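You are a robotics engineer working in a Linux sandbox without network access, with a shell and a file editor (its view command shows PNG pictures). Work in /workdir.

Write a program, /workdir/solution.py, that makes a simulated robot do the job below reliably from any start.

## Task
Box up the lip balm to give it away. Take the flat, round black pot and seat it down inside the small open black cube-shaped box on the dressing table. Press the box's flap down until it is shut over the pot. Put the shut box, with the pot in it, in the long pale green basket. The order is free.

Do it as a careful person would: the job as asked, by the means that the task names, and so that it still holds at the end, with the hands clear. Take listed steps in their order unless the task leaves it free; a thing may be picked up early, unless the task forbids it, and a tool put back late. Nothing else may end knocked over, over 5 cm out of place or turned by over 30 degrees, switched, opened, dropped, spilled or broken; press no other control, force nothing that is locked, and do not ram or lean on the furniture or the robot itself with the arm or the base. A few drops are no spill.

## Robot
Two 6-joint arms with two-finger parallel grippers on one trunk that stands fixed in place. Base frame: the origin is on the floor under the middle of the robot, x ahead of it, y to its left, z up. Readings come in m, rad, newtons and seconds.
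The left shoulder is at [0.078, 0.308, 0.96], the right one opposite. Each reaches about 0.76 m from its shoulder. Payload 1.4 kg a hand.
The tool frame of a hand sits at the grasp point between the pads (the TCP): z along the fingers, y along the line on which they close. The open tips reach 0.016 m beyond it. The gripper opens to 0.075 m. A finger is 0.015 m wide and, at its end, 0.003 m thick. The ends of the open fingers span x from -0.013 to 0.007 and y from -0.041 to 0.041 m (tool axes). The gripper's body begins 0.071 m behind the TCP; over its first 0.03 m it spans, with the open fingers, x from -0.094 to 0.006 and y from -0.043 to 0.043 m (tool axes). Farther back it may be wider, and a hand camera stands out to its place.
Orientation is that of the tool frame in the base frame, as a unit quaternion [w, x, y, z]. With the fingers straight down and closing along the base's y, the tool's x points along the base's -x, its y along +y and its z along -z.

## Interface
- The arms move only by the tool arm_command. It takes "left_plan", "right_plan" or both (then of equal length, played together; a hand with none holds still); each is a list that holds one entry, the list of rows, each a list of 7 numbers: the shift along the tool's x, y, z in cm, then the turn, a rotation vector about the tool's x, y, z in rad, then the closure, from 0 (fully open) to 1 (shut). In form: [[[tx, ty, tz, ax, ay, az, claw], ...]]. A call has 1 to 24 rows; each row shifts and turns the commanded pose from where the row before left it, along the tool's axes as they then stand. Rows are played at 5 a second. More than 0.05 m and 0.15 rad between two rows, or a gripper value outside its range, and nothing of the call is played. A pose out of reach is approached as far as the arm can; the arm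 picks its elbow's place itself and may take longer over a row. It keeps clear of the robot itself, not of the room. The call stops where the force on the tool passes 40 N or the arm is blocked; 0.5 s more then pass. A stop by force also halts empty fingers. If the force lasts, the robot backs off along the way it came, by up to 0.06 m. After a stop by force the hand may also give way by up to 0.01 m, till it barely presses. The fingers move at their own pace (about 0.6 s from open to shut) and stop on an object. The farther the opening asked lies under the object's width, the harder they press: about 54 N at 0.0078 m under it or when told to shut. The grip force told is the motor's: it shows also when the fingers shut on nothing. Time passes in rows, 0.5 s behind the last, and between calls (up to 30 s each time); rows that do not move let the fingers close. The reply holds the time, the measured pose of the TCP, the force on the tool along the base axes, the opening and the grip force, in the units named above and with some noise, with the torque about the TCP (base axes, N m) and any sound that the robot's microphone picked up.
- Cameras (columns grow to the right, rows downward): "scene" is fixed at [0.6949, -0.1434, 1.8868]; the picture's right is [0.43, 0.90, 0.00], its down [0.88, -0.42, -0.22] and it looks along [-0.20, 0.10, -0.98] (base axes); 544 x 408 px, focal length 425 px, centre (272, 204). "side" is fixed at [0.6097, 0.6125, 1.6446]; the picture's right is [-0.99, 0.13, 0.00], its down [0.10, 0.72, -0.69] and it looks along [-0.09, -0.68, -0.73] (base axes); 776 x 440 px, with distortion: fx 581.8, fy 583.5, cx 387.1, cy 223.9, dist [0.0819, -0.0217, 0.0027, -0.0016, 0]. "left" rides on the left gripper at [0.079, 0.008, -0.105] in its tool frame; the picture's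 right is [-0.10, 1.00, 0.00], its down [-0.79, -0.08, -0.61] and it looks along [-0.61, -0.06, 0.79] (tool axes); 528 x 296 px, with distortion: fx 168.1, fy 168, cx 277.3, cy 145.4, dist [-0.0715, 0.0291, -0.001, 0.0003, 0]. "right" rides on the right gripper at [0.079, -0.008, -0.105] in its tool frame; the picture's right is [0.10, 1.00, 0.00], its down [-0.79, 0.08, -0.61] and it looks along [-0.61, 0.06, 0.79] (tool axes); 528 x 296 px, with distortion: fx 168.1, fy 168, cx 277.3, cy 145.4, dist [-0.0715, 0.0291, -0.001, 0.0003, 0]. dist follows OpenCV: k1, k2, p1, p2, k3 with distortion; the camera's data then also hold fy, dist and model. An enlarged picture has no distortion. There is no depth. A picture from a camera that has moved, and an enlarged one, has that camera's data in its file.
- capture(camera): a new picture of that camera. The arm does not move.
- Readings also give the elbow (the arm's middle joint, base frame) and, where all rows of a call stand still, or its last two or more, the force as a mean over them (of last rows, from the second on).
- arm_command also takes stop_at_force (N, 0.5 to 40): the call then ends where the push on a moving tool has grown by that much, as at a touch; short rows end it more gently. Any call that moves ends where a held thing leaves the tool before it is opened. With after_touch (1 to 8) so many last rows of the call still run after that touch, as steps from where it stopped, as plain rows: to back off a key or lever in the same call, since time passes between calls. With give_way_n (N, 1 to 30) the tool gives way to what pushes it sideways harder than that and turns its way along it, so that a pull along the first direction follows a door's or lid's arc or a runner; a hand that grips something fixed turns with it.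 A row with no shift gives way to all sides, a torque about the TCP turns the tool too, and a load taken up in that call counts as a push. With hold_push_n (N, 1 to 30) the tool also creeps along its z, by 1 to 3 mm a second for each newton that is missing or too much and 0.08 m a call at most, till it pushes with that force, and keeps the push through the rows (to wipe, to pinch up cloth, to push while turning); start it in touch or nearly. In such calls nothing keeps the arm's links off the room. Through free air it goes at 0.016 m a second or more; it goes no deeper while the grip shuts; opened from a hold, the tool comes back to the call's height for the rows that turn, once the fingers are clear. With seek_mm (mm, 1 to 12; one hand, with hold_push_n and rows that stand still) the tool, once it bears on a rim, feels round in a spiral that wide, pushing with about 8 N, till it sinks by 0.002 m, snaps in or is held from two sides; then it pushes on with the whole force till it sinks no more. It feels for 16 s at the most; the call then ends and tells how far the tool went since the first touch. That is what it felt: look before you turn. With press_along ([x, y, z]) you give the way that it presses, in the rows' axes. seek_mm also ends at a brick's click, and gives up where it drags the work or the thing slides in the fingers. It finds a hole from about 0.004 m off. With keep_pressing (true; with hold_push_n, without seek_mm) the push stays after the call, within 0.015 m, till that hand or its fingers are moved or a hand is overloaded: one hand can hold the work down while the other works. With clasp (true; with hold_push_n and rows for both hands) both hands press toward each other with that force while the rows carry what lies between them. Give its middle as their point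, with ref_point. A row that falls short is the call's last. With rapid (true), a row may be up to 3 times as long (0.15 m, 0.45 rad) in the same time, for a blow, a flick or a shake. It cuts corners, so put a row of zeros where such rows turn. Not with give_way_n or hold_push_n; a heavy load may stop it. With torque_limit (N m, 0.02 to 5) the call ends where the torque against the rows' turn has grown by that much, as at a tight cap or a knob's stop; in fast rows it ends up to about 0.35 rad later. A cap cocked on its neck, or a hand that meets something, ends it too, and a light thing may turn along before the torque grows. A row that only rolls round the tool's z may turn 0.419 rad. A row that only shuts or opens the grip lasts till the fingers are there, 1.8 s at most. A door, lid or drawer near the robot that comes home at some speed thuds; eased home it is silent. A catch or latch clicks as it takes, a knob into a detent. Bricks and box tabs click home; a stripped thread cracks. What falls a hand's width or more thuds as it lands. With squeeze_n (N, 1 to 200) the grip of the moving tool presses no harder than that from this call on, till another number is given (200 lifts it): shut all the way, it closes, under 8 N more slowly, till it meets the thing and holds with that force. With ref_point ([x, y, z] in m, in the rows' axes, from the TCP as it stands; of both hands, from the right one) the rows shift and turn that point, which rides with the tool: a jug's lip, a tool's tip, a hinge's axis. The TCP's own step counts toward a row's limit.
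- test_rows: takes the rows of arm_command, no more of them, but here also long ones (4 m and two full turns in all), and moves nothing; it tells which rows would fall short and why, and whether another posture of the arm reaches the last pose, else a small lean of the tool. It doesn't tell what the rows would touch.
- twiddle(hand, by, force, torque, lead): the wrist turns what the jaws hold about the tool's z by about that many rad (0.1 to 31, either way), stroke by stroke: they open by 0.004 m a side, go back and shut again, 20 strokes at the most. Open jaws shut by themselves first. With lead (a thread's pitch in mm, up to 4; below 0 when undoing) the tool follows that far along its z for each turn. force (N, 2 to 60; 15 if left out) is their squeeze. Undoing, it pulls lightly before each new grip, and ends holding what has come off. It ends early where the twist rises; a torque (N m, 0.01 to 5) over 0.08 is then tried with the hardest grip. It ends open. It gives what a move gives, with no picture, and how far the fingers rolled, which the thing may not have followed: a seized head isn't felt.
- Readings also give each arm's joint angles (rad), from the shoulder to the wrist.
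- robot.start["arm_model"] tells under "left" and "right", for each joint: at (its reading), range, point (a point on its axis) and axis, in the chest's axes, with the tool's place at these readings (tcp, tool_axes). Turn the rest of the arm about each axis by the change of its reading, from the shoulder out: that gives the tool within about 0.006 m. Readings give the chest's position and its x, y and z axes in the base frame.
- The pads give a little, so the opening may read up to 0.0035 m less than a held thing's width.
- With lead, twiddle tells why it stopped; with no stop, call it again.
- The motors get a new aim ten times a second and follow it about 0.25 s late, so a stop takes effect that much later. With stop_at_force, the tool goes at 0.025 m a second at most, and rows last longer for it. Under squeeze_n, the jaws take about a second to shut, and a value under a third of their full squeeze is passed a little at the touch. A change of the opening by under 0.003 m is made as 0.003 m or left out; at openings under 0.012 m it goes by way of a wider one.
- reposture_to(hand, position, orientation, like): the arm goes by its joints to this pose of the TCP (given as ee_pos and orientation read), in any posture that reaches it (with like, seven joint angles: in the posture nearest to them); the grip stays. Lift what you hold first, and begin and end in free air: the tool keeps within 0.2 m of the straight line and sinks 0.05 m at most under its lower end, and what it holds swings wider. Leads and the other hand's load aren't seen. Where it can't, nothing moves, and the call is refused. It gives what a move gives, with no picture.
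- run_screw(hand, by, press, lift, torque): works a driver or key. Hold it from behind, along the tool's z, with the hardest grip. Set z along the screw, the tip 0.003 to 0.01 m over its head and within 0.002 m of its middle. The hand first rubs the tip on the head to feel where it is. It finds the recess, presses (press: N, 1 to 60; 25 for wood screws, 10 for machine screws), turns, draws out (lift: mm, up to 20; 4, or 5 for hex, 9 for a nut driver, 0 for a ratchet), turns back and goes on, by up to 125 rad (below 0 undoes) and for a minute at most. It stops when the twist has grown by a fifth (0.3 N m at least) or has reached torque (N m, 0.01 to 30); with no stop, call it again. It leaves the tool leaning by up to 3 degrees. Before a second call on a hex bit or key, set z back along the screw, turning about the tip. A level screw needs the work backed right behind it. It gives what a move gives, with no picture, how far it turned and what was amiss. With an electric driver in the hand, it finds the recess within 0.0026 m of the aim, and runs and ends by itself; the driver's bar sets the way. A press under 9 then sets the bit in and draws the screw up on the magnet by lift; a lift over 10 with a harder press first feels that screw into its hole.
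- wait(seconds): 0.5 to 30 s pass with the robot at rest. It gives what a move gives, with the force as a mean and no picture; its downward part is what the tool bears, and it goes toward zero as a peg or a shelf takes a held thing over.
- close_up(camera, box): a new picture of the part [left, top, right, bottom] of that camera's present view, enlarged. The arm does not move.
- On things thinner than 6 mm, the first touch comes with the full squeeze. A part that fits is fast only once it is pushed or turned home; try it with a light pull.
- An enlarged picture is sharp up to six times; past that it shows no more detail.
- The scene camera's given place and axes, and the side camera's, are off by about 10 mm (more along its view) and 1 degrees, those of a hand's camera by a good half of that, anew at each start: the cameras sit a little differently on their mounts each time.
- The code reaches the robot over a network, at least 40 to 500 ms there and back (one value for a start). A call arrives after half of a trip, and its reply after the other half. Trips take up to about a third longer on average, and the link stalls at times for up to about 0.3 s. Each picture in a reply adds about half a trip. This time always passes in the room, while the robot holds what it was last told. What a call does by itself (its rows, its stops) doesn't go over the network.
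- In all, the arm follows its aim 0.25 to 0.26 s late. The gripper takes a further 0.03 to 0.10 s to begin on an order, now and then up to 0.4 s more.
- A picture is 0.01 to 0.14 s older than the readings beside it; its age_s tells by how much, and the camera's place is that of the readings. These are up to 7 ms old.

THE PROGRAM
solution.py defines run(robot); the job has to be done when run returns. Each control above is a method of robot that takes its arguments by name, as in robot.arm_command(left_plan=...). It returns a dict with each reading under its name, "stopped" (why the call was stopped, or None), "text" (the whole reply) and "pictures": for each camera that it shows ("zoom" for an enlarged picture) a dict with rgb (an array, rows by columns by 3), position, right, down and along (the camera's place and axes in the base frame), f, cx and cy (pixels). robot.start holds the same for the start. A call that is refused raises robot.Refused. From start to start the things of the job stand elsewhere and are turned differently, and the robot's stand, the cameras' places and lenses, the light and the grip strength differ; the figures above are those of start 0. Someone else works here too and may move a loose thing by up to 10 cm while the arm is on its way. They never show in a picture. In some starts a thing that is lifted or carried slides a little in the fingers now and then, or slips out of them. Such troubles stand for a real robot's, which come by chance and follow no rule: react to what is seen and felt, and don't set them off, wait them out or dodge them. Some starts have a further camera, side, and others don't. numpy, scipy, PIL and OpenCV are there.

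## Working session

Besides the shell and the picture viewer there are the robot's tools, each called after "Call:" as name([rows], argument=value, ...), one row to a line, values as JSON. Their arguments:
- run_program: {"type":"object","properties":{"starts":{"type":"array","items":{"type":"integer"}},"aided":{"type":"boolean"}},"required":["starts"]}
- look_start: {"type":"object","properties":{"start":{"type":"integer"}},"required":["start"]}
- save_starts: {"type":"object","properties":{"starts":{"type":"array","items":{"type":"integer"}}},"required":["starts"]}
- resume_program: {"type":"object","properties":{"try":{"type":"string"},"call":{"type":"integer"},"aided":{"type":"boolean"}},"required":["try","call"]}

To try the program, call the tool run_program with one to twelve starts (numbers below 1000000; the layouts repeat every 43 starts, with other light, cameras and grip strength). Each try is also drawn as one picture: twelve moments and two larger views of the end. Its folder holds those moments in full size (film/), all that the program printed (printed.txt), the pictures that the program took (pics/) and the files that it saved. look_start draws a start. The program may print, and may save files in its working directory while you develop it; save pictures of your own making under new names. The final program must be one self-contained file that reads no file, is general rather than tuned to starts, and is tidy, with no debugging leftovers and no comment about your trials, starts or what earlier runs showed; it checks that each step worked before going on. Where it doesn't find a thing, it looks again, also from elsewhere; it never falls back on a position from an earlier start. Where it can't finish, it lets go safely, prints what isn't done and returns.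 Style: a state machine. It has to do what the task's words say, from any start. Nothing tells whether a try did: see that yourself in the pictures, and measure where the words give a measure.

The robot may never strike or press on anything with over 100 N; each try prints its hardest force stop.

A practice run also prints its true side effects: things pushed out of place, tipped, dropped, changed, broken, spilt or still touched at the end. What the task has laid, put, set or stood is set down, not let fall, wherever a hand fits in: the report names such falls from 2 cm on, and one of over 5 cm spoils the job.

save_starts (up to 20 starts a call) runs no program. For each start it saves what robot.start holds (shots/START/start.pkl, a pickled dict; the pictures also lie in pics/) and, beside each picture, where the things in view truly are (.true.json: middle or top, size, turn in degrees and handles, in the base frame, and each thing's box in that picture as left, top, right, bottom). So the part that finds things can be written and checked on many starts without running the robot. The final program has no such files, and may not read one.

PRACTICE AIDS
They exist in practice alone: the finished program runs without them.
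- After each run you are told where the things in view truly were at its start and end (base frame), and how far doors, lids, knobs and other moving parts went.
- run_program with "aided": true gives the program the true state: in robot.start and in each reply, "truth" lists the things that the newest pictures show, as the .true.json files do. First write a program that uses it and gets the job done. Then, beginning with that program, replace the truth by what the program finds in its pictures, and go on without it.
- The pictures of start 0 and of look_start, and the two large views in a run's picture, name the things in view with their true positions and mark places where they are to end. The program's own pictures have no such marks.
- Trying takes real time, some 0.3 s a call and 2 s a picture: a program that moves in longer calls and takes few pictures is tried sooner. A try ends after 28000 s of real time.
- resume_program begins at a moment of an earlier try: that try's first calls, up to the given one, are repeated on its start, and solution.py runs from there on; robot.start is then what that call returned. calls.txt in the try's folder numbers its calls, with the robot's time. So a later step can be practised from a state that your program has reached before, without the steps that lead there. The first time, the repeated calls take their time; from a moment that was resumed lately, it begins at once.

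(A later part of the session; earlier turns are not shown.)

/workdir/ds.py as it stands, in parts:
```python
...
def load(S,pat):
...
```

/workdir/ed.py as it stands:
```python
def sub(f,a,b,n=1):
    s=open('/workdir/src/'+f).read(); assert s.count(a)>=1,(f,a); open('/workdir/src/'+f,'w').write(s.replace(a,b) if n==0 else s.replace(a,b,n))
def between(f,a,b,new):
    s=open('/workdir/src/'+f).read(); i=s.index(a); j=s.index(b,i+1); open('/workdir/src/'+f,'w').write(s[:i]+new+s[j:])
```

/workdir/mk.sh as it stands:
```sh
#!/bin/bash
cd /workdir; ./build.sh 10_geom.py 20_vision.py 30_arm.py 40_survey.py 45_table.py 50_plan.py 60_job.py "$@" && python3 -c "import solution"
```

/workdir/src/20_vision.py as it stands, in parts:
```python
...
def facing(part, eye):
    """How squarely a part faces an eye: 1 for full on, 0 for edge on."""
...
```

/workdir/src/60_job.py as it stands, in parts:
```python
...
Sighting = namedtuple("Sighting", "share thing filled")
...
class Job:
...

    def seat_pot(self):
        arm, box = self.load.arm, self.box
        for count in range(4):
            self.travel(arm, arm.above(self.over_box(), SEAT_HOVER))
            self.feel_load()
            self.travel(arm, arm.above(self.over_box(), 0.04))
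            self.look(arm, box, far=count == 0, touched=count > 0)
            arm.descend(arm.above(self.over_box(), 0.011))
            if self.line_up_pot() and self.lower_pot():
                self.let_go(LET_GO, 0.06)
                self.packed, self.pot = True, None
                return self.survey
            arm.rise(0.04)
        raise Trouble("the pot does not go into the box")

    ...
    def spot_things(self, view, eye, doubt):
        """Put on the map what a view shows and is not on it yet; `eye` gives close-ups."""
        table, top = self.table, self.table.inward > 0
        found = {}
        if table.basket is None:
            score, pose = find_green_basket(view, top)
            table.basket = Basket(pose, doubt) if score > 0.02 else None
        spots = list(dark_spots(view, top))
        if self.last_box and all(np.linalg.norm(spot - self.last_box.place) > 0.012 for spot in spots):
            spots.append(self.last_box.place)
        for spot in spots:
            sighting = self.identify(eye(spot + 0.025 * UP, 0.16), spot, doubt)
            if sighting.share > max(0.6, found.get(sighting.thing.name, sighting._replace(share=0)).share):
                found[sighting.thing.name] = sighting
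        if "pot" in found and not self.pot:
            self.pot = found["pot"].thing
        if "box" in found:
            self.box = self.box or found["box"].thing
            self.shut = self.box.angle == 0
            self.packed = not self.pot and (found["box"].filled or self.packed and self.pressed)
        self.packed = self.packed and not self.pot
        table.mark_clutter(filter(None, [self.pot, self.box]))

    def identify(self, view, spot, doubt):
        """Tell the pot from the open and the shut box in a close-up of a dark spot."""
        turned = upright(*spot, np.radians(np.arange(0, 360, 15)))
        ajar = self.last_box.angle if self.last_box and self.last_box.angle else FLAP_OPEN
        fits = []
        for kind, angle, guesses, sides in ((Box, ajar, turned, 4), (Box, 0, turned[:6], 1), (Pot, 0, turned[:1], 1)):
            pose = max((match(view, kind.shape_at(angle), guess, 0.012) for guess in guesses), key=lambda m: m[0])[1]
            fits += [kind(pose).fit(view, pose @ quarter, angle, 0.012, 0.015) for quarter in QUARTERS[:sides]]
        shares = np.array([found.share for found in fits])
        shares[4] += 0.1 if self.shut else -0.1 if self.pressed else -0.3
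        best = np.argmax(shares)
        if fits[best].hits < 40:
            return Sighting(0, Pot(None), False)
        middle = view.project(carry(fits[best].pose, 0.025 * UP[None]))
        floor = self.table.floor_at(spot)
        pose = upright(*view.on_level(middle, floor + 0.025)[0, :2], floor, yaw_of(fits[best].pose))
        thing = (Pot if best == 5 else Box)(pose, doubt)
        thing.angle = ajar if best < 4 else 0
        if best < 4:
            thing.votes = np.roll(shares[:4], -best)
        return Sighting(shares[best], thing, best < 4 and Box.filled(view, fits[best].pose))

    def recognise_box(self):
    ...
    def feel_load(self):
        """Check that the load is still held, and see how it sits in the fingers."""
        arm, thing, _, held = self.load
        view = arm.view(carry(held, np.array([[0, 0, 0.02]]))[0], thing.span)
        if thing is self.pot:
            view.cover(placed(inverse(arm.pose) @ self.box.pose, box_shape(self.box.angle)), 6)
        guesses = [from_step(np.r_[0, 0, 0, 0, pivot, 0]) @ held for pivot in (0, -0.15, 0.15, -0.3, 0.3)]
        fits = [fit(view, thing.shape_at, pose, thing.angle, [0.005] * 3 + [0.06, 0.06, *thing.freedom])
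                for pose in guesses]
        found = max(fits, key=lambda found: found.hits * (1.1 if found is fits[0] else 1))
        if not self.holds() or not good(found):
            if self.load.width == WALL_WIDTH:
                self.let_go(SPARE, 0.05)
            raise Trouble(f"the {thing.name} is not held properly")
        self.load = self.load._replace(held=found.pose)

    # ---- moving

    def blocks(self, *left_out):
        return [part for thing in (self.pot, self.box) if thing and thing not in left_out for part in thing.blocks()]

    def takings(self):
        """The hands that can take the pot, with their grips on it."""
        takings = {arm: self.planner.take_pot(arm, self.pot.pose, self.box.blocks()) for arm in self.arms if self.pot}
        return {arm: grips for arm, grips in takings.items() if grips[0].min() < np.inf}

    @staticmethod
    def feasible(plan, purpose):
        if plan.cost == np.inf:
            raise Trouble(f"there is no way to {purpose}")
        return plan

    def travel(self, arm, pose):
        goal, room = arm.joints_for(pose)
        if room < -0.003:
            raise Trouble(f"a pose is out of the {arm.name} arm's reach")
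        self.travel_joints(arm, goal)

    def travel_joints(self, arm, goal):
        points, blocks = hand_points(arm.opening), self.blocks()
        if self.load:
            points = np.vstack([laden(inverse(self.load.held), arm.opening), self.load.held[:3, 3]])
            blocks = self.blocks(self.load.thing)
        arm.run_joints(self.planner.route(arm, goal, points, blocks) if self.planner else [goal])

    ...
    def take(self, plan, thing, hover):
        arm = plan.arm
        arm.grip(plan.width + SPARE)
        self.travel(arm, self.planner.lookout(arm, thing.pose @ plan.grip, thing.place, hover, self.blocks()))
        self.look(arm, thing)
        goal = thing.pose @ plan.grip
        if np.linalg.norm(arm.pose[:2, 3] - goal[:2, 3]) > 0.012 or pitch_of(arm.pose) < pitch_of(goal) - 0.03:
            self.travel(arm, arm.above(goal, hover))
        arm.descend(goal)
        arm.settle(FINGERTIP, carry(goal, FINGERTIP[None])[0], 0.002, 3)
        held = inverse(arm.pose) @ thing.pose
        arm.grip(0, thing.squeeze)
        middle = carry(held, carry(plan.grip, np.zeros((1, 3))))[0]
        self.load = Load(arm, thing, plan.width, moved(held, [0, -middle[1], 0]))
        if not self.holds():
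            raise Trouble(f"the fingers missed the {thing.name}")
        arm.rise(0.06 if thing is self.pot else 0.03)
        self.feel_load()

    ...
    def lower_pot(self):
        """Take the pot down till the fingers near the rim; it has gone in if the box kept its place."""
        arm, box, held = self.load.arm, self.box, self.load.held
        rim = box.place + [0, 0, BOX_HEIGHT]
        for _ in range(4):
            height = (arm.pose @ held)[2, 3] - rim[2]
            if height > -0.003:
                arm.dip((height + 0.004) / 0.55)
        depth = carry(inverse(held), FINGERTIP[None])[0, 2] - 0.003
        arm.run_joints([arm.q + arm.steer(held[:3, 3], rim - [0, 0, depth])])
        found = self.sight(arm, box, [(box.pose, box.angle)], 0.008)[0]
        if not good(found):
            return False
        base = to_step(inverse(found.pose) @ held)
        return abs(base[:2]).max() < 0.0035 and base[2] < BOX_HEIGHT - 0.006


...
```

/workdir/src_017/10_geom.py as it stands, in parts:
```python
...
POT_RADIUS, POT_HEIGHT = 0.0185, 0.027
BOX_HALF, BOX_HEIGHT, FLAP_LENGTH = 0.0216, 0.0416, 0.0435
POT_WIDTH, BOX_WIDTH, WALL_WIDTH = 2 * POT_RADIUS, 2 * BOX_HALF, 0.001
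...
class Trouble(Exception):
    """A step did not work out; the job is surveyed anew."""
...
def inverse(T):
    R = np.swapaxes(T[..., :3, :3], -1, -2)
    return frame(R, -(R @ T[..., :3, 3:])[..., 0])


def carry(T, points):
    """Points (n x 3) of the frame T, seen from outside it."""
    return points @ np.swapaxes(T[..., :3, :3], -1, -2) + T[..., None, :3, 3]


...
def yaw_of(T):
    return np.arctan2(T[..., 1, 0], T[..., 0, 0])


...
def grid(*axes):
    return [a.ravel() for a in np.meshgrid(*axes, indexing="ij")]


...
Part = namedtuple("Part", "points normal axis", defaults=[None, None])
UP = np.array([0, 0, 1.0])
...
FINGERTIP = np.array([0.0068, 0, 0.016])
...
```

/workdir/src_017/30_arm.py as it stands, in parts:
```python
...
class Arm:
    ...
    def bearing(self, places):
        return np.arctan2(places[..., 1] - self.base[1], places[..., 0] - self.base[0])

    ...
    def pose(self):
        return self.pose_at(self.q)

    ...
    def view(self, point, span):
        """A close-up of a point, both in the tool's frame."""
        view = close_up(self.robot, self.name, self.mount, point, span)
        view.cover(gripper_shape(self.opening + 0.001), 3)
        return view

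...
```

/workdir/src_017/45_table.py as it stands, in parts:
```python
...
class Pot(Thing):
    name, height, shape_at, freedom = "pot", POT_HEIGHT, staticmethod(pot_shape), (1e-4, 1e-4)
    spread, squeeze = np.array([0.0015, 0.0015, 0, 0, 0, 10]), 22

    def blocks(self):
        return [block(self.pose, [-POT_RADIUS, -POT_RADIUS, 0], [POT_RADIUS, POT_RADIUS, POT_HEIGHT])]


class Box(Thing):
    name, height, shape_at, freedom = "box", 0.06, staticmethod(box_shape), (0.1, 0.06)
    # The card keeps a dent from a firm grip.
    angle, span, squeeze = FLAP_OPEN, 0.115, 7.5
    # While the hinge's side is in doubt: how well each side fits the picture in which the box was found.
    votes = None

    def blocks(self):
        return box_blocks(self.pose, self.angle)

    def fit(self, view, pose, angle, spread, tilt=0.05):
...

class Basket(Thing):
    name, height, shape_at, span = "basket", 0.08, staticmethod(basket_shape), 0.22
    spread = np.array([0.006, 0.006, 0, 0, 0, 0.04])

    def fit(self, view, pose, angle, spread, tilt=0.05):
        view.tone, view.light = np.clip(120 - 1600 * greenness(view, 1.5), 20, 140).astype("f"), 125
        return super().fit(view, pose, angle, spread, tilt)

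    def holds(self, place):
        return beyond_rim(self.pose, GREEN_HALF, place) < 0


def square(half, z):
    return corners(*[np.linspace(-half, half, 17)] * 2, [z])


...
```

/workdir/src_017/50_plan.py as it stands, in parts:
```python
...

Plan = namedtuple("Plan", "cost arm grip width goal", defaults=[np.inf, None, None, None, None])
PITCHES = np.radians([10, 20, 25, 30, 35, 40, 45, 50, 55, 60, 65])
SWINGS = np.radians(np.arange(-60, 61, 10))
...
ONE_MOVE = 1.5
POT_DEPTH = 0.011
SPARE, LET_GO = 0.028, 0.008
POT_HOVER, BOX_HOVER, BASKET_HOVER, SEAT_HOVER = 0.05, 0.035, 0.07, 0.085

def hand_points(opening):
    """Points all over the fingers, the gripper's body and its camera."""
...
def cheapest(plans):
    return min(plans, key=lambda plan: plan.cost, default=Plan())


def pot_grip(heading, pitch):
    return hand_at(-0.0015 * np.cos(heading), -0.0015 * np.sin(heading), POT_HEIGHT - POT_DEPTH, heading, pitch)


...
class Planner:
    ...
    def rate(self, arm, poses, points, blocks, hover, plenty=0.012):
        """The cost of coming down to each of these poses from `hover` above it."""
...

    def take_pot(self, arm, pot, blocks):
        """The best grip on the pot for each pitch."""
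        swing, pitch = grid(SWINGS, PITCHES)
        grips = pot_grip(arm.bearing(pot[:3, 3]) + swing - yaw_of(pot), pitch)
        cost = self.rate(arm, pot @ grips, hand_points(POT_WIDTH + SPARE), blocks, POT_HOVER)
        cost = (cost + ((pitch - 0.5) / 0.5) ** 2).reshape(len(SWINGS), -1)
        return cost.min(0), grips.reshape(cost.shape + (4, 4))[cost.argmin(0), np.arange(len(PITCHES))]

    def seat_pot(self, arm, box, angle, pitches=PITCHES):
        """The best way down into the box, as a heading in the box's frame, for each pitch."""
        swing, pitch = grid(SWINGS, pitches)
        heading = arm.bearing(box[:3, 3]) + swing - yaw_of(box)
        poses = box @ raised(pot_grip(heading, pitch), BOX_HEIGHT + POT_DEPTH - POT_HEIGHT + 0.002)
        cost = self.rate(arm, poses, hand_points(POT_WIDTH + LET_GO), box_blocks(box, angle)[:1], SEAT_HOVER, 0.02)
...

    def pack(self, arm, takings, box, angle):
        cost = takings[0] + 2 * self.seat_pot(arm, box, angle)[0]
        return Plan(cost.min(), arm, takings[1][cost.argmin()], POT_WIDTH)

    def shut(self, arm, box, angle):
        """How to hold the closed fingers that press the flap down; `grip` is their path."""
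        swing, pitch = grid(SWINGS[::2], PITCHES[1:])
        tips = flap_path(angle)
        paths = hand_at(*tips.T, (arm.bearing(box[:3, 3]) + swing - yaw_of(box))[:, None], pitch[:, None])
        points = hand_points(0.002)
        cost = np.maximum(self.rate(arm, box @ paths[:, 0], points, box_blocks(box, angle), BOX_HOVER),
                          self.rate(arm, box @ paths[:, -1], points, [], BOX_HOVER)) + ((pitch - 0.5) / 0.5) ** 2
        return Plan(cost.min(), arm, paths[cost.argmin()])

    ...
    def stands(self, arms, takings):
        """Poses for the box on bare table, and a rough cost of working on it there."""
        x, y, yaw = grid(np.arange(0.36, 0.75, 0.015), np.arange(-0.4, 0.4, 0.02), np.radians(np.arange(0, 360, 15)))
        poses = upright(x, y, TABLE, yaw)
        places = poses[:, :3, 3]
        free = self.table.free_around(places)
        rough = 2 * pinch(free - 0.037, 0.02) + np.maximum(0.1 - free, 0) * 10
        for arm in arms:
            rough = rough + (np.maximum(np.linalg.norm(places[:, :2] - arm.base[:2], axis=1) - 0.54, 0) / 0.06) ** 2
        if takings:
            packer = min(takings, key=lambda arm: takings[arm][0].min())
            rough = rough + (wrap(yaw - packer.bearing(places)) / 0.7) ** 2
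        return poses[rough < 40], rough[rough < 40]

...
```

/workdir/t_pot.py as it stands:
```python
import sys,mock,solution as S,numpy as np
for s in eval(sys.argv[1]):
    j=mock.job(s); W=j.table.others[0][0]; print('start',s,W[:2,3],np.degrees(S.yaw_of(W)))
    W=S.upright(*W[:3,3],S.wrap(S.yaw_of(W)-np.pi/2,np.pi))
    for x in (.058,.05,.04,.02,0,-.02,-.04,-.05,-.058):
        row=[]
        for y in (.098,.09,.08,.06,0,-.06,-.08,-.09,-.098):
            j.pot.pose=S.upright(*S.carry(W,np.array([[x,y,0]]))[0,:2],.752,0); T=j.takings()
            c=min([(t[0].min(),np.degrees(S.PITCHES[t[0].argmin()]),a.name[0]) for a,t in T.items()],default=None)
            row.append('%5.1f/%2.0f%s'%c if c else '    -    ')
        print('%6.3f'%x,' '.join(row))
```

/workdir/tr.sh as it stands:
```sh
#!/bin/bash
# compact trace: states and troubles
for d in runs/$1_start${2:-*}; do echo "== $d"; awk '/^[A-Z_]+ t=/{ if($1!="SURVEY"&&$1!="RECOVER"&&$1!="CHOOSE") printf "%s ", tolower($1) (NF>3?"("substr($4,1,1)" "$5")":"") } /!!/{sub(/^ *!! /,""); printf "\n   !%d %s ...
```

```bash
cd /workdir && python3 - <<'E'
from ed import *
# planner: tight grips on the pot
sub('50_plan.py','''Plan = namedtuple("Plan", "cost arm grip width goal", defaults=[np.inf, None, None, None, None])
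''','''SPARE, TIGHT_SPARE, LET_GO = 0.028, 0.011, 0.008
Plan = namedtuple("Plan", "cost arm grip width spare goal", defaults=[np.inf, None, None, None, SPARE, None])
''')
sub('50_plan.py','''POT_DEPTH = 0.011
SPARE, LET_GO = 0.028, 0.008
''','''POT_DEPTH = 0.015
''')
between('50_plan.py','    def take_pot(','    def seat_pot(','''    def take_pot(self, arm, pot, blocks):
        """The best grip on the pot for each pitch. Near a wall the fingers open less."""
        swing, pitch = grid(np.radians(np.arange(-100, 101, 10)), PITCHES)
        grips = pot_grip(arm.bearing(pot[:3, 3]) + swing - yaw_of(pot), pitch)
        plans = [Plan()] * len(PITCHES)
        for spare, extra in ((SPARE, 0), (TIGHT_SPARE, 2)):
            points = np.vstack([hand_points(POT_WIDTH + spare), hand_points(POT_WIDTH + spare / 3)])
            costs = self.rate(arm, pot @ grips, points, blocks, POT_HOVER) + ((pitch - 0.5) / 0.5) ** 2 + extra
            for index, (cost, grip) in enumerate(zip(costs, grips)):
                plans[index % len(plans)] = cheapest([plans[index % len(plans)], Plan(cost, arm, grip, POT_WIDTH, spare)])
        return plans

''')
between('50_plan.py','    def pack(','    def shut(','''    def pack(self, arm, takings, box, angle):
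        seatings = self.seat_pot(arm, box, angle)[0]
        return cheapest(plan._replace(cost=plan.cost + 2 * cost) for plan, cost in zip(takings, seatings))

''')
sub('50_plan.py','key=lambda arm: takings[arm][0].min())','key=lambda arm: cheapest(takings[arm]).cost)')
sub('60_job.py','if grips[0].min() < np.inf}','if cheapest(grips).cost < np.inf}')
sub('60_job.py','arm.grip(plan.width + SPARE)','arm.grip(plan.width + plan.spare)')
# filled: three-valued
between('45_table.py','    @staticmethod\n    def filled','class Basket','''    @staticmethod
    def filled(view, pose):
        """Whether a view from above shows the pot's lid in the black of the open box; None if it cannot tell."""
        lid = carry(pose, square(0.008, POT_HEIGHT))
        shades = view.shades(lid)
        if facing(Part(lid, UP), view.pose[:3, 3]) < 0.8 or not len(shades) or 0.05 < np.median(shades) < 0.09:
            return None
        return np.median(shades) > 0.05


''')
sub('60_job.py','''            self.packed = not self.pot and (found["box"].filled or self.packed and self.pressed)
''','''            if found["box"].filled is not None and not self.pressed:
                self.packed = found["box"].filled
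''')
sub('60_job.py','''        if best < 4:
            thing.votes = np.roll(shares[:4], -best)
        return Sighting(shares[best], thing, best < 4 and Box.filled(view, fits[best].pose))
''','''        if best >= 4:
            return Sighting(shares[best], thing, None)
        thing.votes = np.roll(shares[:4], -best)
        return Sighting(shares[best], thing, Box.filled(view, fits[best].pose))
''')
sub('60_job.py','return Sighting(0, Pot(None), False)','return Sighting(0, Pot(None), None)')
sub('60_job.py','''        self.load = self.load._replace(held=found.pose)
''','''        self.load = self.load._replace(held=found.pose)
        if carry(inverse(found.pose), FINGERTIP[None])[0, 2] > thing.top - 0.004:
            raise Trouble(f"the {thing.name} has slid to the very fingertips")
''')
sub('45_table.py','''    name, height, shape_at, freedom = "pot", POT_HEIGHT, staticmethod(pot_shape), (1e-4, 1e-4)
''','''    name, height, top, shape_at, freedom = "pot", POT_HEIGHT, POT_HEIGHT, staticmethod(pot_shape), (1e-4, 1e-4)
''')
sub('45_table.py','''    name, height, shape_at, freedom = "box", 0.06, staticmethod(box_shape), (0.1, 0.06)
''','''    name, height, top, shape_at, freedom = "box", 0.06, BOX_HEIGHT, staticmethod(box_shape), (0.1, 0.06)
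''')
sub('60_job.py','FINGERTIP[None])[0, 2] - 0.003\n','FINGERTIP[None])[0, 2] - 0.002\n')
sub('60_job.py','base[2] < BOX_HEIGHT - 0.006','base[2] < BOX_HEIGHT - 0.004')
E
grep -n "Plan(" src/*.py | cut -c1-170; sed -i 's/c=min(\[(t\[0\].min(),np.degrees(S.PITCHES\[t\[0\].argmin()\]),a.name\[0\]) for a,t in T.items()\],default=None)/c=min([(p.cost,np.degrees(S.pitch_of(p.grip)),a.name[0] if p.spare>.02 else "T") for a,t in T.items() for p in t if p.cost<99],default=None)/' t_pot.py; ./mk.sh; time python3 t_pot.py '[11,2,6]'
```

```text
src/50_plan.py:50:    return min(plans, key=lambda plan: plan.cost, default=Plan())
src/50_plan.py:125:        plans = [Plan()] * len(PITCHES)
src/50_plan.py:130:                plans[index % len(plans)] = cheapest([plans[index % len(plans)], Plan(cost, arm, grip, POT_WIDTH, spare)])
src/50_plan.py:155:        return Plan(cost.min(), arm, paths[cost.argmin()])
src/50_plan.py:169:                plans.append(Plan(c.min(), arm, poses[c.argmin()], width))
src/50_plan.py:190:            self.placings[arm] = np.array([self.put_in_basket(Plan(0, arm, grip)).cost for grip in box_grips(BOX_WIDTH)[0]])
src/50_plan.py:192:            return Plan()
src/50_plan.py:222:        return self.best_stand(arms, takings, grips, angle, blocks) if grips else Plan()
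src/60_job.py:398:        return [Plan((tilt / 0.1) ** 2, arm, grip, width) for tilt, grip in zip(TILTS, tipped)]
src/60_job.py:429:        self.feasible(Plan(cost[0]), "bring the pot into the box")
start 11 [0.636 0.204] 90.0
 0.058     -         -       5.4/35T   2.2/45l   1.7/45l   2.4/45l   5.7/45T     -         -    
 0.050     -       4.5/50T   3.1/40T   0.4/40l   0.4/40l   0.4/40l   4.6/55T   4.7/55T   6.1/55T
 0.040     -         -       2.7/40T   0.1/35l   0.0/35l   0.4/40l   1.5/50l   2.0/55l   6.0/55T
 0.020  13.0/45T   5.1/55T   2.0/35l   0.0/30l   0.0/30l   0.0/35l   1.1/50l   1.1/50l   3.3/55l
 0.000     -       2.5/40l   1.1/40l   0.0/30l   0.0/30l   0.0/30l   1.0/45l   1.9/55l   2.2/55l
-0.020   6.8/35T   3.6/40T   1.8/30l   0.0/30l   0.0/30l   0.0/30l   1.5/30l   2.8/45l   2.7/45l
-0.040     -         -       2.8/25T   0.0/25l   0.0/30l   0.2/25l   2.9/25T     -         -    
-0.050     -         -       2.9/25T   0.2/20l   0.1/20l   0.3/20l   4.6/20T     -         -    
-0.058     -         -       4.9/20T   1.2/10l   0.6/20l   2.9/20l   7.4/20T     -         -    
start 2 [0.58 0.2 ] 90.0
 0.058     -         -       3.2/30T   0.5/30l   0.1/30l   0.8/30l   3.4/35T     -         -    
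 0.050   5.5/55T   4.3/45T   2.5/30T   0.0/30l   0.0/30l   0.0/30l   2.4/30T   3.9/45T   5.3/55T
 0.040   3.3/55l   2.1/50l   1.1/40l   0.0/30l   0.0/30l   0.0/30l   0.7/40l   1.6/50l   2.8/55l
 0.020   3.2/55l   1.4/40l   0.9/35l   0.0/30l   0.0/30l   0.0/30l   0.4/35l   0.8/40l   1.3/45l
 0.000   2.0/45l   1.4/40l   1.0/30l   0.0/30l   0.0/30l   0.0/30l   0.5/30l   0.8/40l   1.3/45l
-0.020   1.8/35l   1.7/20l   1.2/10l   0.0/30l   0.0/30l   0.0/30l   1.0/25l   1.0/30l   1.1/35l
-0.040   5.0/35T   5.0/25T   2.8/25T   0.0/25l   0.0/30l   0.0/25l   2.7/25T   3.8/40T   3.9/40T
-0.050     -         -       2.9/25T   0.2/20l   0.1/20l   0.2/20l   3.1/20T     -         -    
-0.058     -         -       5.0/10T   0.4/10l   0.4/10l   0.5/10l   4.0/20T     -         -    
start 6 [0.676 0.26 ] 90.0
 0.058     -         -         -         -         -         -         -         -         -    
 0.050     -         -         -         -         -         -         -         -         -    
 0.040     -         -       6.2/55T   0.8/50l   0.9/50l   1.5/55l   4.8/50T     -         -    
 0.020     -       5.7/55T   2.0/50l   0.2/40l   0.2/40l   0.3/45l   2.2/50l   6.2/55T     -    
 0.000     -       4.5/50T   1.3/45l   0.0/35l   0.0/35l   0.2/40l   1.4/50l   4.9/50T     -    
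-0.020     -       3.9/40T   2.1/45l   0.0/30l   0.0/30l   0.0/35l   1.7/40l   3.3/40T     -    
-0.040     -         -       3.0/25T   0.0/30l   0.0/30l   0.0/30l   2.9/30T     -         -    
-0.050     -         -       3.2/30T   0.5/25l   0.5/25l   0.7/25l   3.7/30T     -         -    
-0.058     -         -       4.4/20T   1.7/20l   3.6/20l   2.3/25l   6.8/25T     -         -    
real	0m19.777s
user	0m17.553s
sys	0m2.412s
```

```bash
cd /workdir && ./mk.sh x_log.py
```

```text
(no output)
```

Call:
run_program(starts=[11,10,13,14,15,16,17,18,19,20], aided=true)

```text
start 11: the program ran to its end; ended at 355 s after 150 calls; force stops 0; side effects: none; picture: runs/018_start11/film.png
truly, at the start (base frame, m): lip balm pot middle [0.63, 0.2, 0.764], turned -90.0 degrees; lip balm box middle [0.541, 0.032, 0.77], turned 22.0 degrees; lip balm box flap middle [0.531, 0.056, 0.813], turned to 105.0 degrees (shut 0.0, open 170.0); give away basket top [0.732, -0.147, 0.752], turned -166.0 degrees
truly, at the end (base frame, m): lip balm pot middle [0.662, -0.165, 0.766], turned -143.0 degrees; lip balm box middle [0.662, -0.164, 0.773], turned 14.0 degrees; lip balm box flap middle [0.662, -0.164, 0.794], turned to -0.0 degrees (shut 0.0, open 170.0); give away basket top [0.732, -0.147, 0.752], turned -166.0 degrees; slim liquid lipstick wand cap middle [0.242, 0.796, 0.651], turned 17.0 degrees; slim liquid lipstick wand cap middle [0.26, 0.794, 0.652], turned -9.0 degrees; slim liquid lipstick wand cap middle [0.21, 0.8, 0.652], turned 0.0 degrees; slim liquid lipstick wand cap middle [0.25, 0.807, 0.652], turned -47.0 degrees
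truly, parts that move: lip balm box flap turns from 0 (shut) to 170 (open) degrees: 105 at the start, -0 to 105 on the way, -0 at the end; lipstick carton flap turns from 0 (shut) to 170 (open) degrees: -0 at the start, -0 to -0 on the way, -0 at the end; lipstick twist barrel turns from 0 (shut) to 360 (open) degrees: -0 at the start, -0 to -0 on the way, -0 at the end; lipstick carton flap turns from 0 (shut) to 170 (open) degrees: -0 at the start, -0 to -0 on the way, -0 at the end; lipstick twist barrel turns from 0 (shut) to 360 (open) degrees: -0 at the start, -0 to -0 on the way, -0 at the end; lipstick twist barrel turns from 0 (shut) to 360 (open) degrees: -0 at the start, -0 to -0 on the way, -0 at the end; lipstick carton flap turns from 0 (shut) to 170 (open) degrees: -0 at the start, -0 to -0 on the way, -0 at the end; parcel scale tare button slides from 0 (shut) to 2 (open) mm: -0 at the start, -0 to -0 on the way, -0 at the end
setbacks 2 moves 0 delivered True calls 150

start 10: the program ran to its end; ended at 260 s after 121 calls; force stops 0; side effects: none; picture: runs/018_start10/film.png
truly, at the start (base frame, m): lip balm pot middle [0.58, 0.2, 0.764], turned -90.0 degrees; lip balm box middle [0.605, -0.037, 0.77], turned 86.0 degrees; lip balm box flap middle [0.579, -0.035, 0.813], turned to 105.0 degrees (shut 0.0, open 170.0); give away basket top [0.658, -0.215, 0.752], turned 155.0 degrees
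truly, at the end (base frame, m): lip balm pot middle [0.592, -0.184, 0.766], turned -97.0 degrees; lip balm box middle [0.593, -0.184, 0.773], turned -116.0 degrees; lip balm box flap middle [0.593, -0.184, 0.794], turned to 0.0 degrees (shut 0.0, open 170.0); give away basket top [0.658, -0.215, 0.752], turned 155.0 degrees; slim liquid lipstick wand cap middle [0.21, 0.794, 0.652], turned -9.0 degrees; slim liquid lipstick wand cap middle [0.192, 0.796, 0.651], turned 17.0 degrees; slim liquid lipstick wand cap middle [0.2, 0.807, 0.652], turned -47.0 degrees; slim liquid lipstick wand cap middle [0.16, 0.8, 0.652], turned 0.0 degrees; lip palette box middle [0.241, 0.769, 0.64], turned 123.0 degrees
truly, parts that move: lip balm box flap turns from 0 (shut) to 170 (open) degrees: 105 at the start, -0 to 105 on the way, 0 at the end; parcel scale tare button slides from 0 (shut) to 2 (open) mm: -0 at the start, -0 to -0 on the way, -0 at the end; lipstick carton flap turns from 0 (shut) to 170 (open) degrees: -0 at the start, -0 to -0 on the way, -0 at the end; lipstick carton flap turns from 0 (shut) to 170 (open) degrees: -0 at the start, -0 to -0 on the way, -0 at the end; lipstick twist barrel turns from 0 (shut) to 360 (open) degrees: -0 at the start, -0 to -0 on the way, -0 at the end; right unit top drawer slides from 0 (shut) to 400 (open) mm: 0 at the start, 0 to 0 on the way, 0 at the end; lip palette box flap turns from 0 (shut) to 170 (open) degrees: -0 at the start, -0 to -0 on the way, -0 at the end; cooler door turns from 0 (shut) to 115 (open) degrees: 0 at the start, 0 to 0 on the way, 0 at the end
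setbacks 0 moves 1 delivered True calls 121

start 13: the program ran to its end; ended at 385 s after 157 calls; force stops 0; side effects: none; picture: runs/018_start13/film.png
truly, at the start (base frame, m): lip balm pot middle [0.63, 0.2, 0.764], turned -90.0 degrees; lip balm box middle [0.554, 0.003, 0.77], turned -51.0 degrees; lip balm box flap middle [0.574, 0.02, 0.813], turned to 105.0 degrees (shut 0.0, open 170.0); give away basket top [0.573, -0.212, 0.752], turned 94.0 degrees; give away basket middle [0.573, -0.212, 0.778], turned 94.0 degrees; slim liquid lipstick wand cap middle [0.26, 0.794, 0.652], turned -9.0 degrees; slim liquid lipstick wand cap middle [0.242, 0.796, 0.651], turned 17.0 degrees
truly, at the end (base frame, m): lip balm pot middle [0.581, -0.263, 0.766], turned -167.0 degrees; lip balm box middle [0.582, -0.264, 0.773], turned -177.0 degrees; lip balm box flap middle [0.582, -0.264, 0.794], turned to -0.0 degrees (shut 0.0, open 170.0); give away basket top [0.578, -0.212, 0.752], turned 96.0 degrees; slim liquid lipstick wand cap middle [0.242, 0.796, 0.651], turned 17.0 degrees; slim liquid lipstick wand cap middle [0.26, 0.794, 0.652], turned -9.0 degrees; slim liquid lipstick wand cap middle [0.21, 0.8, 0.652], turned 0.0 degrees; slim liquid lipstick wand cap middle [0.25, 0.807, 0.652], turned -47.0 degrees; balm pot lid middle [0.581, -0.263, 0.776], turned -167.0 degrees
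truly, parts that move: lip balm box flap turns from 0 (shut) to 170 (open) degrees: 105 at the start, -0 to 105.1 on the way, -0 at the end; lipstick carton flap turns from 0 (shut) to 170 (open) degrees: -0 at the start, -0 to -0 on the way, -0 at the end; lipstick twist barrel turns from 0 (shut) to 360 (open) degrees: -0 at the start, -0 to -0 on the way, -0 at the end; lipstick carton flap turns from 0 (shut) to 170 (open) degrees: -0 at the start, -0 to -0 on the way, -0 at the end; lipstick carton flap turns from 0 (shut) to 170 (open) degrees: -0 at the start, -0 to -0 on the way, -0 at the end; parcel scale tare button slides from 0 (shut) to 2 (open) mm: -0 at the start, -0 to -0 on the way, -0 at the end; right unit top drawer slides from 0 (shut) to 400 (open) mm: 0 at the start, 0 to 0 on the way, 0 at the end; cooler door turns from 0 (shut) to 115 (open) degrees: 0 at the start, 0 to 0 on the way, 0 at the end
setbacks 1 moves 1 delivered True calls 157

start 14: the program ran to its end; ended at 357 s after 165 calls; force stops 0; side effects: none; picture: runs/018_start14/film.png
truly, at the start (base frame, m): lip balm pot middle [0.63, 0.25, 0.764], turned -90.0 degrees; lip balm box middle [0.625, 0.05, 0.77], turned -45.0 degrees; lip balm box flap middle [0.644, 0.069, 0.813], turned to 105.0 degrees (shut 0.0, open 170.0); give away basket top [0.684, -0.161, 0.752], turned -173.0 degrees
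truly, at the end (base frame, m): lip balm pot middle [0.625, -0.17, 0.766], turned -92.0 degrees; lip balm box middle [0.624, -0.17, 0.773], turned -82.0 degrees; lip balm box flap middle [0.624, -0.17, 0.794], turned to -0.0 degrees (shut 0.0, open 170.0); give away basket top [0.685, -0.161, 0.752], turned -173.0 degrees
truly, parts that move: lip balm box flap turns from 0 (shut) to 170 (open) degrees: 105 at the start, -0 to 105.3 on the way, -0 at the end; lipstick carton flap turns from 0 (shut) to 170 (open) degrees: -0 at the start, -0 to -0 on the way, -0 at the end; lipstick carton flap turns from 0 (shut) to 170 (open) degrees: -0 at the start, -0 to -0 on the way, -0 at the end; parcel scale tare button slides from 0 (shut) to 2 (open) mm: -0 at the start, -0 to -0 on the way, -0 at the end; lipstick carton flap turns from 0 (shut) to 170 (open) degrees: -0 at the start, -0 to -0 on the way, -0 at the end; right unit top drawer slides from 0 (shut) to 400 (open) mm: 0 at the start, 0 to 0 on the way, 0 at the end; cooler door turns from 0 (shut) to 115 (open) degrees: 0 at the start, 0 to 0 on the way, 0 at the end; right unit second drawer slides from 0 (shut) to 400 (open) mm: 0 at the start, 0 to 0 on the way, 0 at the end
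setbacks 1 moves 1 delivered True calls 165

start 15: the program ran to its end; ended at 243 s after 125 calls; force stops 0; side effects: none; picture: runs/018_start15/film.png
truly, at the start (base frame, m): lip balm pot middle [0.58, 0.2, 0.764], turned -90.0 degrees; lip balm box middle [0.627, -0.034, 0.77], turned 75.0 degrees; lip balm box flap middle [0.602, -0.027, 0.813], turned to 105.0 degrees (shut 0.0, open 170.0); give away basket top [0.555, -0.277, 0.752], turned -37.0 degrees; give away basket middle [0.555, -0.277, 0.778], turned -37.0 degrees
truly, at the end (base frame, m): lip balm pot middle [0.522, -0.247, 0.766], turned -98.0 degrees; lip balm box middle [0.522, -0.246, 0.773], turned -130.0 degrees; lip balm box flap middle [0.522, -0.246, 0.794], turned to -0.0 degrees (shut 0.0, open 170.0); give away basket top [0.557, -0.278, 0.752], turned -37.0 degrees; balm pot lid middle [0.522, -0.247, 0.776], turned -98.0 degrees; give away basket middle [0.557, -0.278, 0.778], turned -37.0 degrees; slim liquid lipstick wand cap middle [0.21, 0.794, 0.652], turned -9.0 degrees; slim liquid lipstick wand cap middle [0.192, 0.796, 0.651], turned 17.0 degrees; slim liquid lipstick wand cap middle [0.2, 0.807, 0.652], turned -47.0 degrees; slim liquid lipstick wand cap middle [0.16, 0.8, 0.652], turned 0.0 degrees; lip palette box middle [0.241, 0.769, 0.64], turned 123.0 degrees; slim liquid lipstick wand cap middle [0.17, 0.812, 0.652], turned 35.0 degrees; slim liquid lipstick wand cap middle [0.186, 0.818, 0.652], turned -83.0 degrees
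truly, parts that move: lip balm box flap turns from 0 (shut) to 170 (open) degrees: 105 at the start, -0 to 105 on the way, -0 at the end; parcel scale tare button slides from 0 (shut) to 2 (open) mm: -0 at the start, -0 to -0 on the way, -0 at the end; lipstick carton flap turns from 0 (shut) to 170 (open) degrees: -0 at the start, -0 to -0 on the way, -0 at the end; lipstick carton flap turns from 0 (shut) to 170 (open) degrees: -0 at the start, -0 to -0 on the way, -0 at the end; lipstick carton flap turns from 0 (shut) to 170 (open) degrees: -0 at the start, -0 to -0 on the way, -0 at the end; right unit top drawer slides from 0 (shut) to 400 (open) mm: 0 at the start, 0 to 0 on the way, 0 at the end; right unit second drawer slides from 0 (shut) to 400 (open) mm: 0 at the start, 0 to 0 on the way, 0 at the end
setbacks 0 moves 1 delivered True calls 125

start 16: the program ran to its end; ended at 342 s after 153 calls; force stops 0; side effects: none; picture: runs/018_start16/film.png
truly, at the start (base frame, m): lip balm pot middle [0.63, 0.2, 0.764], turned -90.0 degrees; lip balm box middle [0.564, -0.079, 0.77], turned 60.0 degrees; lip balm box flap middle [0.541, -0.066, 0.813], turned to 105.0 degrees (shut 0.0, open 170.0); give away basket top [0.716, -0.226, 0.752], turned -111.0 degrees; give away basket middle [0.716, -0.226, 0.778], turned -111.0 degrees
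truly, at the end (base frame, m): lip balm pot middle [0.686, -0.297, 0.766], turned -177.0 degrees; lip balm box middle [0.686, -0.298, 0.773], turned 158.0 degrees; lip balm box flap middle [0.686, -0.298, 0.794], turned to -0.0 degrees (shut 0.0, open 170.0); give away basket top [0.716, -0.226, 0.752], turned -111.0 degrees; slim liquid lipstick wand cap middle [0.242, 0.796, 0.651], turned 17.0 degrees; slim liquid lipstick wand cap middle [0.26, 0.794, 0.652], turned -9.0 degrees; slim liquid lipstick wand cap middle [0.21, 0.8, 0.652], turned 0.0 degrees; slim liquid lipstick wand cap middle [0.25, 0.807, 0.652], turned -47.0 degrees; slim liquid lipstick wand cap middle [0.17, 0.803, 0.652], turned -32.0 degrees; slim liquid lipstick wand cap middle [0.22, 0.812, 0.652], turned 35.0 degrees; lip palette box middle [0.291, 0.769, 0.64], turned 123.0 degrees; slim liquid lipstick wand cap middle [0.236, 0.818, 0.652], turned -83.0 degrees
truly, parts that move: lip balm box flap turns from 0 (shut) to 170 (open) degrees: 105 at the start, -0 to 105 on the way, -0 at the end; right unit top drawer slides from 0 (shut) to 400 (open) mm: 0 at the start, 0 to 0 on the way, 0 at the end; lipstick carton flap turns from 0 (shut) to 170 (open) degrees: -0 at the start, -0 to -0 on the way, -0 at the end; lipstick carton flap turns from 0 (shut) to 170 (open) degrees: -0 at the start, -0 to -0 on the way, -0 at the end; parcel scale tare button slides from 0 (shut) to 2 (open) mm: -0 at the start, -0 to -0 on the way, -0 at the end; cooler door turns from 0 (shut) to 115 (open) degrees: 0 at the start, 0 to 0 on the way, 0 at the end; right unit second drawer slides from 0 (shut) to 400 (open) mm: 0 at the start, 0 to 0 on the way, 0 at the end
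setbacks 1 moves 1 delivered True calls 153

start 17: the program ran to its end; ended at 307 s after 163 calls; force stops 0; side effects: none; picture: runs/018_start17/film.png
truly, at the start (base frame, m): lip balm pot middle [0.58, 0.2, 0.764], turned -90.0 degrees; lip balm box middle [0.493, -0.085, 0.77], turned -74.0 degrees; lip balm box flap middle [0.518, -0.078, 0.813], turned to 105.0 degrees (shut 0.0, open 170.0); give away basket top [0.676, -0.145, 0.752], turned 43.0 degrees; give away basket middle [0.676, -0.145, 0.778], turned 43.0 degrees; balm pot lid middle [0.58, 0.2, 0.774], turned -90.0 degrees; keep basket middle [0.58, 0.2, 0.778], turned -90.0 degrees
truly, at the end (base frame, m): lip balm pot middle [0.623, -0.195, 0.766], turned 145.0 degrees; lip balm box middle [0.622, -0.195, 0.773], turned 142.0 degrees; lip balm box flap middle [0.622, -0.195, 0.794], turned to -0.0 degrees (shut 0.0, open 170.0); give away basket top [0.676, -0.145, 0.752], turned 43.0 degrees; keep basket middle [0.58, 0.2, 0.778], turned -90.0 degrees; balm pot lid middle [0.623, -0.195, 0.776], turned 145.0 degrees; give away basket middle [0.676, -0.145, 0.778], turned 43.0 degrees
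truly, parts that move: lip balm box flap turns from 0 (shut) to 170 (open) degrees: 105 at the start, -0 to 105.1 on the way, -0 at the end; right unit top drawer slides from 0 (shut) to 400 (open) mm: 0 at the start, 0 to 0 on the way, 0 at the end; lipstick carton flap turns from 0 (shut) to 170 (open) degrees: -0 at the start, -0 to -0 on the way, -0 at the end; lipstick carton flap turns from 0 (shut) to 170 (open) degrees: -0 at the start, -0 to -0 on the way, -0 at the end; lipstick carton flap turns from 0 (shut) to 170 (open) degrees: -0 at the start, -0 to -0 on the way, -0 at the end; parcel scale tare button slides from 0 (shut) to 2 (open) mm: -0 at the start, -0 to -0 on the way, -0 at the end; cooler door turns from 0 (shut) to 115 (open) degrees: 0 at the start, 0 to 0 on the way, 0 at the end; right unit second drawer slides from 0 (shut) to 400 (open) mm: 0 at the start, 0 to 0 on the way, 0 at the end
setbacks 1 moves 1 delivered True calls 163

start 18: the program ran to its end; ended at 178 s after 108 calls; force stops 0; side effects: none; picture: runs/018_start18/film.png
truly, at the start (base frame, m): lip balm pot middle [0.68, 0.2, 0.764], turned -90.0 degrees; lip balm box middle [0.763, -0.089, 0.77], turned -72.0 degrees; lip balm box flap middle [0.788, -0.081, 0.813], turned to 105.0 degrees (shut 0.0, open 170.0); give away basket top [0.738, -0.276, 0.752], turned -151.0 degrees
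truly, at the end (base frame, m): lip balm pot middle [0.731, 0.178, 0.768], turned -15.0 degrees; lip balm box middle [0.597, -0.021, 0.77], turned -120.0 degrees; lip balm box flap middle [0.62, -0.034, 0.813], turned to 105.0 degrees (shut 0.0, open 170.0); give away basket top [0.738, -0.276, 0.752], turned -151.0 degrees; slim liquid lipstick wand cap middle [0.292, 0.796, 0.651], turned 17.0 degrees; slim liquid lipstick wand cap middle [0.26, 0.8, 0.652], turned 0.0 degrees; slim liquid lipstick wand cap middle [0.31, 0.794, 0.652], turned -9.0 degrees; slim liquid lipstick wand cap middle [0.22, 0.803, 0.652], turned -32.0 degrees
truly, parts that move: lip balm box flap turns from 0 (shut) to 170 (open) degrees: 105 at the start, 105 to 105 on the way, 105 at the end; parcel scale tare button slides from 0 (shut) to 2 (open) mm: -0 at the start, -0 to -0 on the way, -0 at the end; right unit top drawer slides from 0 (shut) to 400 (open) mm: 0 at the start, 0 to 0 on the way, 0 at the end; lipstick carton flap turns from 0 (shut) to 170 (open) degrees: -0 at the start, -0 to -0 on the way, -0 at the end; lipstick carton flap turns from 0 (shut) to 170 (open) degrees: -0 at the start, -0 to -0 on the way, -0 at the end; lipstick carton flap turns from 0 (shut) to 170 (open) degrees: -0 at the start, -0 to -0 on the way, -0 at the end
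setbacks 10 moves 1 delivered False calls 108

start 19: the program ran to its end; ended at 340 s after 159 calls; force stops 0; side effects: none; picture: runs/018_start19/film.png
truly, at the start (base frame, m): lip balm pot middle [0.58, 0.2, 0.764], turned -90.0 degrees; lip balm box middle [0.675, 0.012, 0.77], turned 27.0 degrees; lip balm box flap middle [0.663, 0.035, 0.813], turned to 105.0 degrees (shut 0.0, open 170.0); give away basket top [0.597, -0.207, 0.752], turned -155.0 degrees; give away basket middle [0.597, -0.207, 0.778], turned -155.0 degrees
truly, at the end (base frame, m): lip balm pot middle [0.555, -0.228, 0.766], turned 121.0 degrees; lip balm box middle [0.554, -0.229, 0.773], turned 114.0 degrees; lip balm box flap middle [0.554, -0.229, 0.794], turned to -0.0 degrees (shut 0.0, open 170.0); give away basket top [0.597, -0.207, 0.752], turned -155.0 degrees; slim liquid lipstick wand cap middle [0.21, 0.794, 0.652], turned -9.0 degrees; slim liquid lipstick wand cap middle [0.192, 0.796, 0.651], turned 17.0 degrees
truly, parts that move: lip balm box flap turns from 0 (shut) to 170 (open) degrees: 105 at the start, -0 to 105.1 on the way, -0 at the end; lipstick carton flap turns from 0 (shut) to 170 (open) degrees: -0 at the start, -0 to -0 on the way, -0 at the end; lipstick carton flap turns from 0 (shut) to 170 (open) degrees: -0 at the start, -0 to -0 on the way, -0 at the end; parcel scale tare button slides from 0 (shut) to 2 (open) mm: -0 at the start, -0 to -0 on the way, -0 at the end; lipstick carton flap turns from 0 (shut) to 170 (open) degrees: -0 at the start, -0 to -0 on the way, -0 at the end; right unit top drawer slides from 0 (shut) to 400 (open) mm: 0 at the start, 0 to 0 on the way, 0 at the end; cooler door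 turns from 0 (shut) to 115 (open) degrees: 0 at the start, 0 to 0 on the way, 0 at the end; right unit second drawer slides from 0 (shut) to 400 (open) mm: 0 at the start, 0 to 0 on the way, 0 at the end
setbacks 0 moves 2 delivered True calls 159

start 20: the program ran to its end; ended at 173 s after 101 calls; force stops 0; side effects: none; picture: runs/018_start20/film.png
truly, at the start (base frame, m): lip balm pot middle [0.58, 0.25, 0.764], turned -90.0 degrees; lip balm box middle [0.666, 0.024, 0.77], turned -153.0 degrees; lip balm box flap middle [0.678, 0.0, 0.813], turned to 105.0 degrees (shut 0.0, open 170.0); give away basket top [0.673, -0.106, 0.752], turned 178.0 degrees
truly, at the end (base frame, m): lip balm pot middle [0.58, 0.25, 0.764], turned -90.0 degrees; lip balm box middle [0.756, 0.029, 0.77], turned -120.0 degrees; lip balm box flap middle [0.779, 0.016, 0.813], turned to 105.0 degrees (shut 0.0, open 170.0); give away basket top [0.673, -0.106, 0.752], turned 178.0 degrees
truly, parts that move: lip balm box flap turns from 0 (shut) to 170 (open) degrees: 105 at the start, 105 to 105 on the way, 105 at the end; lipstick carton flap turns from 0 (shut) to 170 (open) degrees: -0 at the start, -0 to -0 on the way, -0 at the end; lipstick carton flap turns from 0 (shut) to 170 (open) degrees: -0 at the start, -0 to -0 on the way, -0 at the end; parcel scale tare button slides from 0 (shut) to 2 (open) mm: -0 at the start, -0 to -0 on the way, -0 at the end
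setbacks 10 moves 0 delivered False calls 101
```

```bash
cd /workdir; ./tr.sh 018 | cut -c1-200; grep -h -B1 -A1 "slid" runs/018_start1[138]/out.txt | grep slid | cut -c1-200
```

```text
== runs/018_start10
get_bearings move_box(r 5.2) fetch_pot(l 0.5) seat_pot shut_flap(r 0.3) deliver(r 0.8) finish Done: the pot is in the shut box, and the box is in the green basket.
== runs/018_start11
get_bearings fetch_pot(l 5.8) seat_pot 
   !36 Unseen in seat_pot: the left camera does not find the box
fetch_pot(l 5.7) seat_pot 
   !63 Unseen in seat_pot: the left camera does not find the box
fetch_pot(l 5.7) seat_pot shut_flap(r 0.4) deliver(r 4.6) finish Done: the pot is in the shut box, and the box is in the green basket.
== runs/018_start13
get_bearings move_box(r 3.2) 
   !26 Unseen in take: the right camera does not find the box
get_bearings move_box(r 3.9) fetch_pot(l 0.0) seat_pot shut_flap(l 0.5) deliver(r 0.5) finish Done: the pot is in the shut box, and the box is in the green basket.
== runs/018_start14
get_bearings move_box(r 6.9) 
   !28 Unseen in take: the right camera does not find the box
get_bearings move_box(l 10.7) fetch_pot(l 1.3) seat_pot shut_flap(r 0.4) deliver(r 4.1) finish Done: the pot is in the shut box, and the box is in the green basket.
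== runs/018_start15
get_bearings move_box(r 5.7) fetch_pot(l 1.9) seat_pot shut_flap(r 0.3) deliver(r 0.7) finish Done: the pot is in the shut box, and the box is in the green basket.
== runs/018_start16
get_bearings move_box(r 8.8) 
   !25 Unseen in take: the right camera does not find the box
move_box(r 8.8) fetch_pot(l 1.5) seat_pot shut_flap(r 0.2) deliver(r 1.1) finish Done: the pot is in the shut box, and the box is in the green basket.
== runs/018_start17
get_bearings move_box(r 3.2) fetch_pot(l 0.1) seat_pot shut_flap(l 0.4) deliver(r 1.6) get_bearings 
   !135 Trouble in get_bearings: a pose is out of the right arm's reach
search finish Done: the pot is in the shut box, and the box is in the green basket.
== runs/018_start18
get_bearings move_box(r 14.3) fetch_pot(l 0.2) seat_pot 
   !58 Slipped in seat_pot: the left arm was stopped: stopped in row 6 (left hand): the held thing left the tool; the commanded pose is n

   !70 Trouble in choose: no hand can get at the pot

   !82 Trouble in choose: no hand can get at the pot
give_up Not done: put the pot in the box; shut the flap; put the box in the green basket
== runs/018_start19
get_bearings move_box(r 13.9) move_box(r 3.2) fetch_pot(l 0.0) seat_pot shut_flap(r 0.4) deliver(r 1.5) finish Done: the pot is in the shut box, and the box is in the green basket.
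== runs/018_start20
get_bearings move_box(l 4.6) 
   !29 Trouble in feel_load: the box is not held properly
move_box(l 3.2) 
   !46 Unseen in take: the left camera does not find the box
get_bearings 
   !67 Trouble in choose: there is no way to work on the box

   !77 Trouble in choose: there is no way to work on the box

give_up Not done: put the pot in the box; shut the flap; put the box in the green basket
      slid [ 1.7 -0.4  7.1  0.  -0.  -0. ] tip [-4.8  0.8  2.6] pitch 25 w 35.9 pot=([0.627, 0.201, 0.818], -90.0, 3) box=([0.541, 0.032, 0.77], 22.0, 0) flap=105.0
      slid [-0.1  0.1  0.   0.1 -0.  -0. ] tip [-4.8  0.7  2.5] pitch 25 w 35.9 pot=([0.542, 0.041, 0.883], -148.0, 4) box=([0.541, 0.032, 0.77], 22.0, 0) flap=105.0
      slid [ 0.9 -0.2  5.4  0.1  0.5 -0. ] tip [-3.6  0.6  5.5] pitch 25 w 35.9 pot=([0.628, 0.203, 0.818], -88.0, 3) box=([0.541, 0.032, 0.77], 22.0, 0) flap=105.0
      slid [-0.   0.2  0.1  0.9 -0.5 -0. ] tip [-3.6  0.5  5.4] pitch 25 w 35.9 pot=([0.541, 0.039, 0.877], -147.0, 5) box=([0.541, 0.032, 0.77], 22.0, 0) flap=105.0
      slid [ 0.6 -0.1  5.   0.2 -0.   0. ] tip [-2.7  0.4  6.7] pitch 25 w 35.9 pot=([0.627, 0.203, 0.814], -88.0, 2) box=([0.541, 0.032, 0.77], 22.0, 0) flap=105.0
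      slid [ 0.2 -0.1 -1.  -0.7 -2.7 -0. ] tip [-2.5  0.4  7.8] pitch 22 w 35.9 pot=([0.543, 0.04, 0.879], -147.0, 7) box=([0.541, 0.032, 0.77], 22.0, 0) flap=105.0
      slid [ 0.1 -1.   0.  -1.3  0.  -0.7] tip [-0.3  9.7 30.7] pitch 33 w 42.9 pot=([0.536, 0.032, 0.788], -136.0, 1) box=([0.537, 0.032, 0.795], 22.0, 1) flap=-0.0
      slid [-0.4  2.  -2.7  2.7  0.3 -0.1] tip [-0.1  9.3 33. ] pitch 36 w 42.5 pot=([0.656, -0.164, 0.832], -142.0, 6) box=([0.657, -0.163, 0.839], 15.0, 6) flap=0.1
      slid [ 2.7  0.7  0.2  0.6 -0.8 -0.1] tip [-1.4 -0.5 27.1] pitch 49 w 42.0 pot=([0.63, 0.2, 0.764], -90.0, 0) box=([0.627, -0.004, 0.797], -21.0, 2) flap=105.0
      slid [ 0.1  0.1  2.3  0.9 -0.6 -0. ] tip [-2.7  0.5  8.5] pitch 29 w 36.0 pot=([0.624, 0.201, 0.815], -90.0, 2) box=([0.563, -0.009, 0.77], -120.0, 0) flap=105.0
      slid [-1.2  0.2  0.5  0.1  1.3  0. ] tip [-1.7  0.3  8. ] pitch 31 w 36.0 pot=([0.56, -0.013, 0.888], -112.0, 5) box=([0.563, -0.009, 0.77], -120.0, 0) flap=105.0
      slid [-0.4  3.6  2.8  4.1  0.4  0.8] tip [ 0.4 -1.9 16.1] pitch 26 w 42.5 pot=([0.558, -0.014, 0.786], -110.0, 1) box=([0.56, -0.013, 0.793], -120.0, 1) flap=0.0
      slid [-0.4  0.5  0.5  2.4  1.   0.9] tip [ 0.5 -1.7 15.8] pitch 23 w 42.5 pot=([0.575, -0.243, 0.834], -166.0, 1) box=([0.576, -0.244, 0.841], -176.0, 1) flap=0.0
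      slid [ 3.1  0.4  0.2  0.1 -1.   1. ] tip [-10.2  -0.1  27.5] pitch 59 w 42.0 pot=([0.68, 0.2, 0.764], -90.0, 0) box=([0.763, -0.091, 0.795], -71.0, 1) flap=105.0
      slid [-0.7  0.   3.   0.3  0.4 -0. ] tip [-1.4  0.3  7.3] pitch 40 w 36.1 pot=([0.675, 0.202, 0.814], -90.0, 2) box=([0.597, -0.021, 0.77], -120.0, 0) flap=105.0
```

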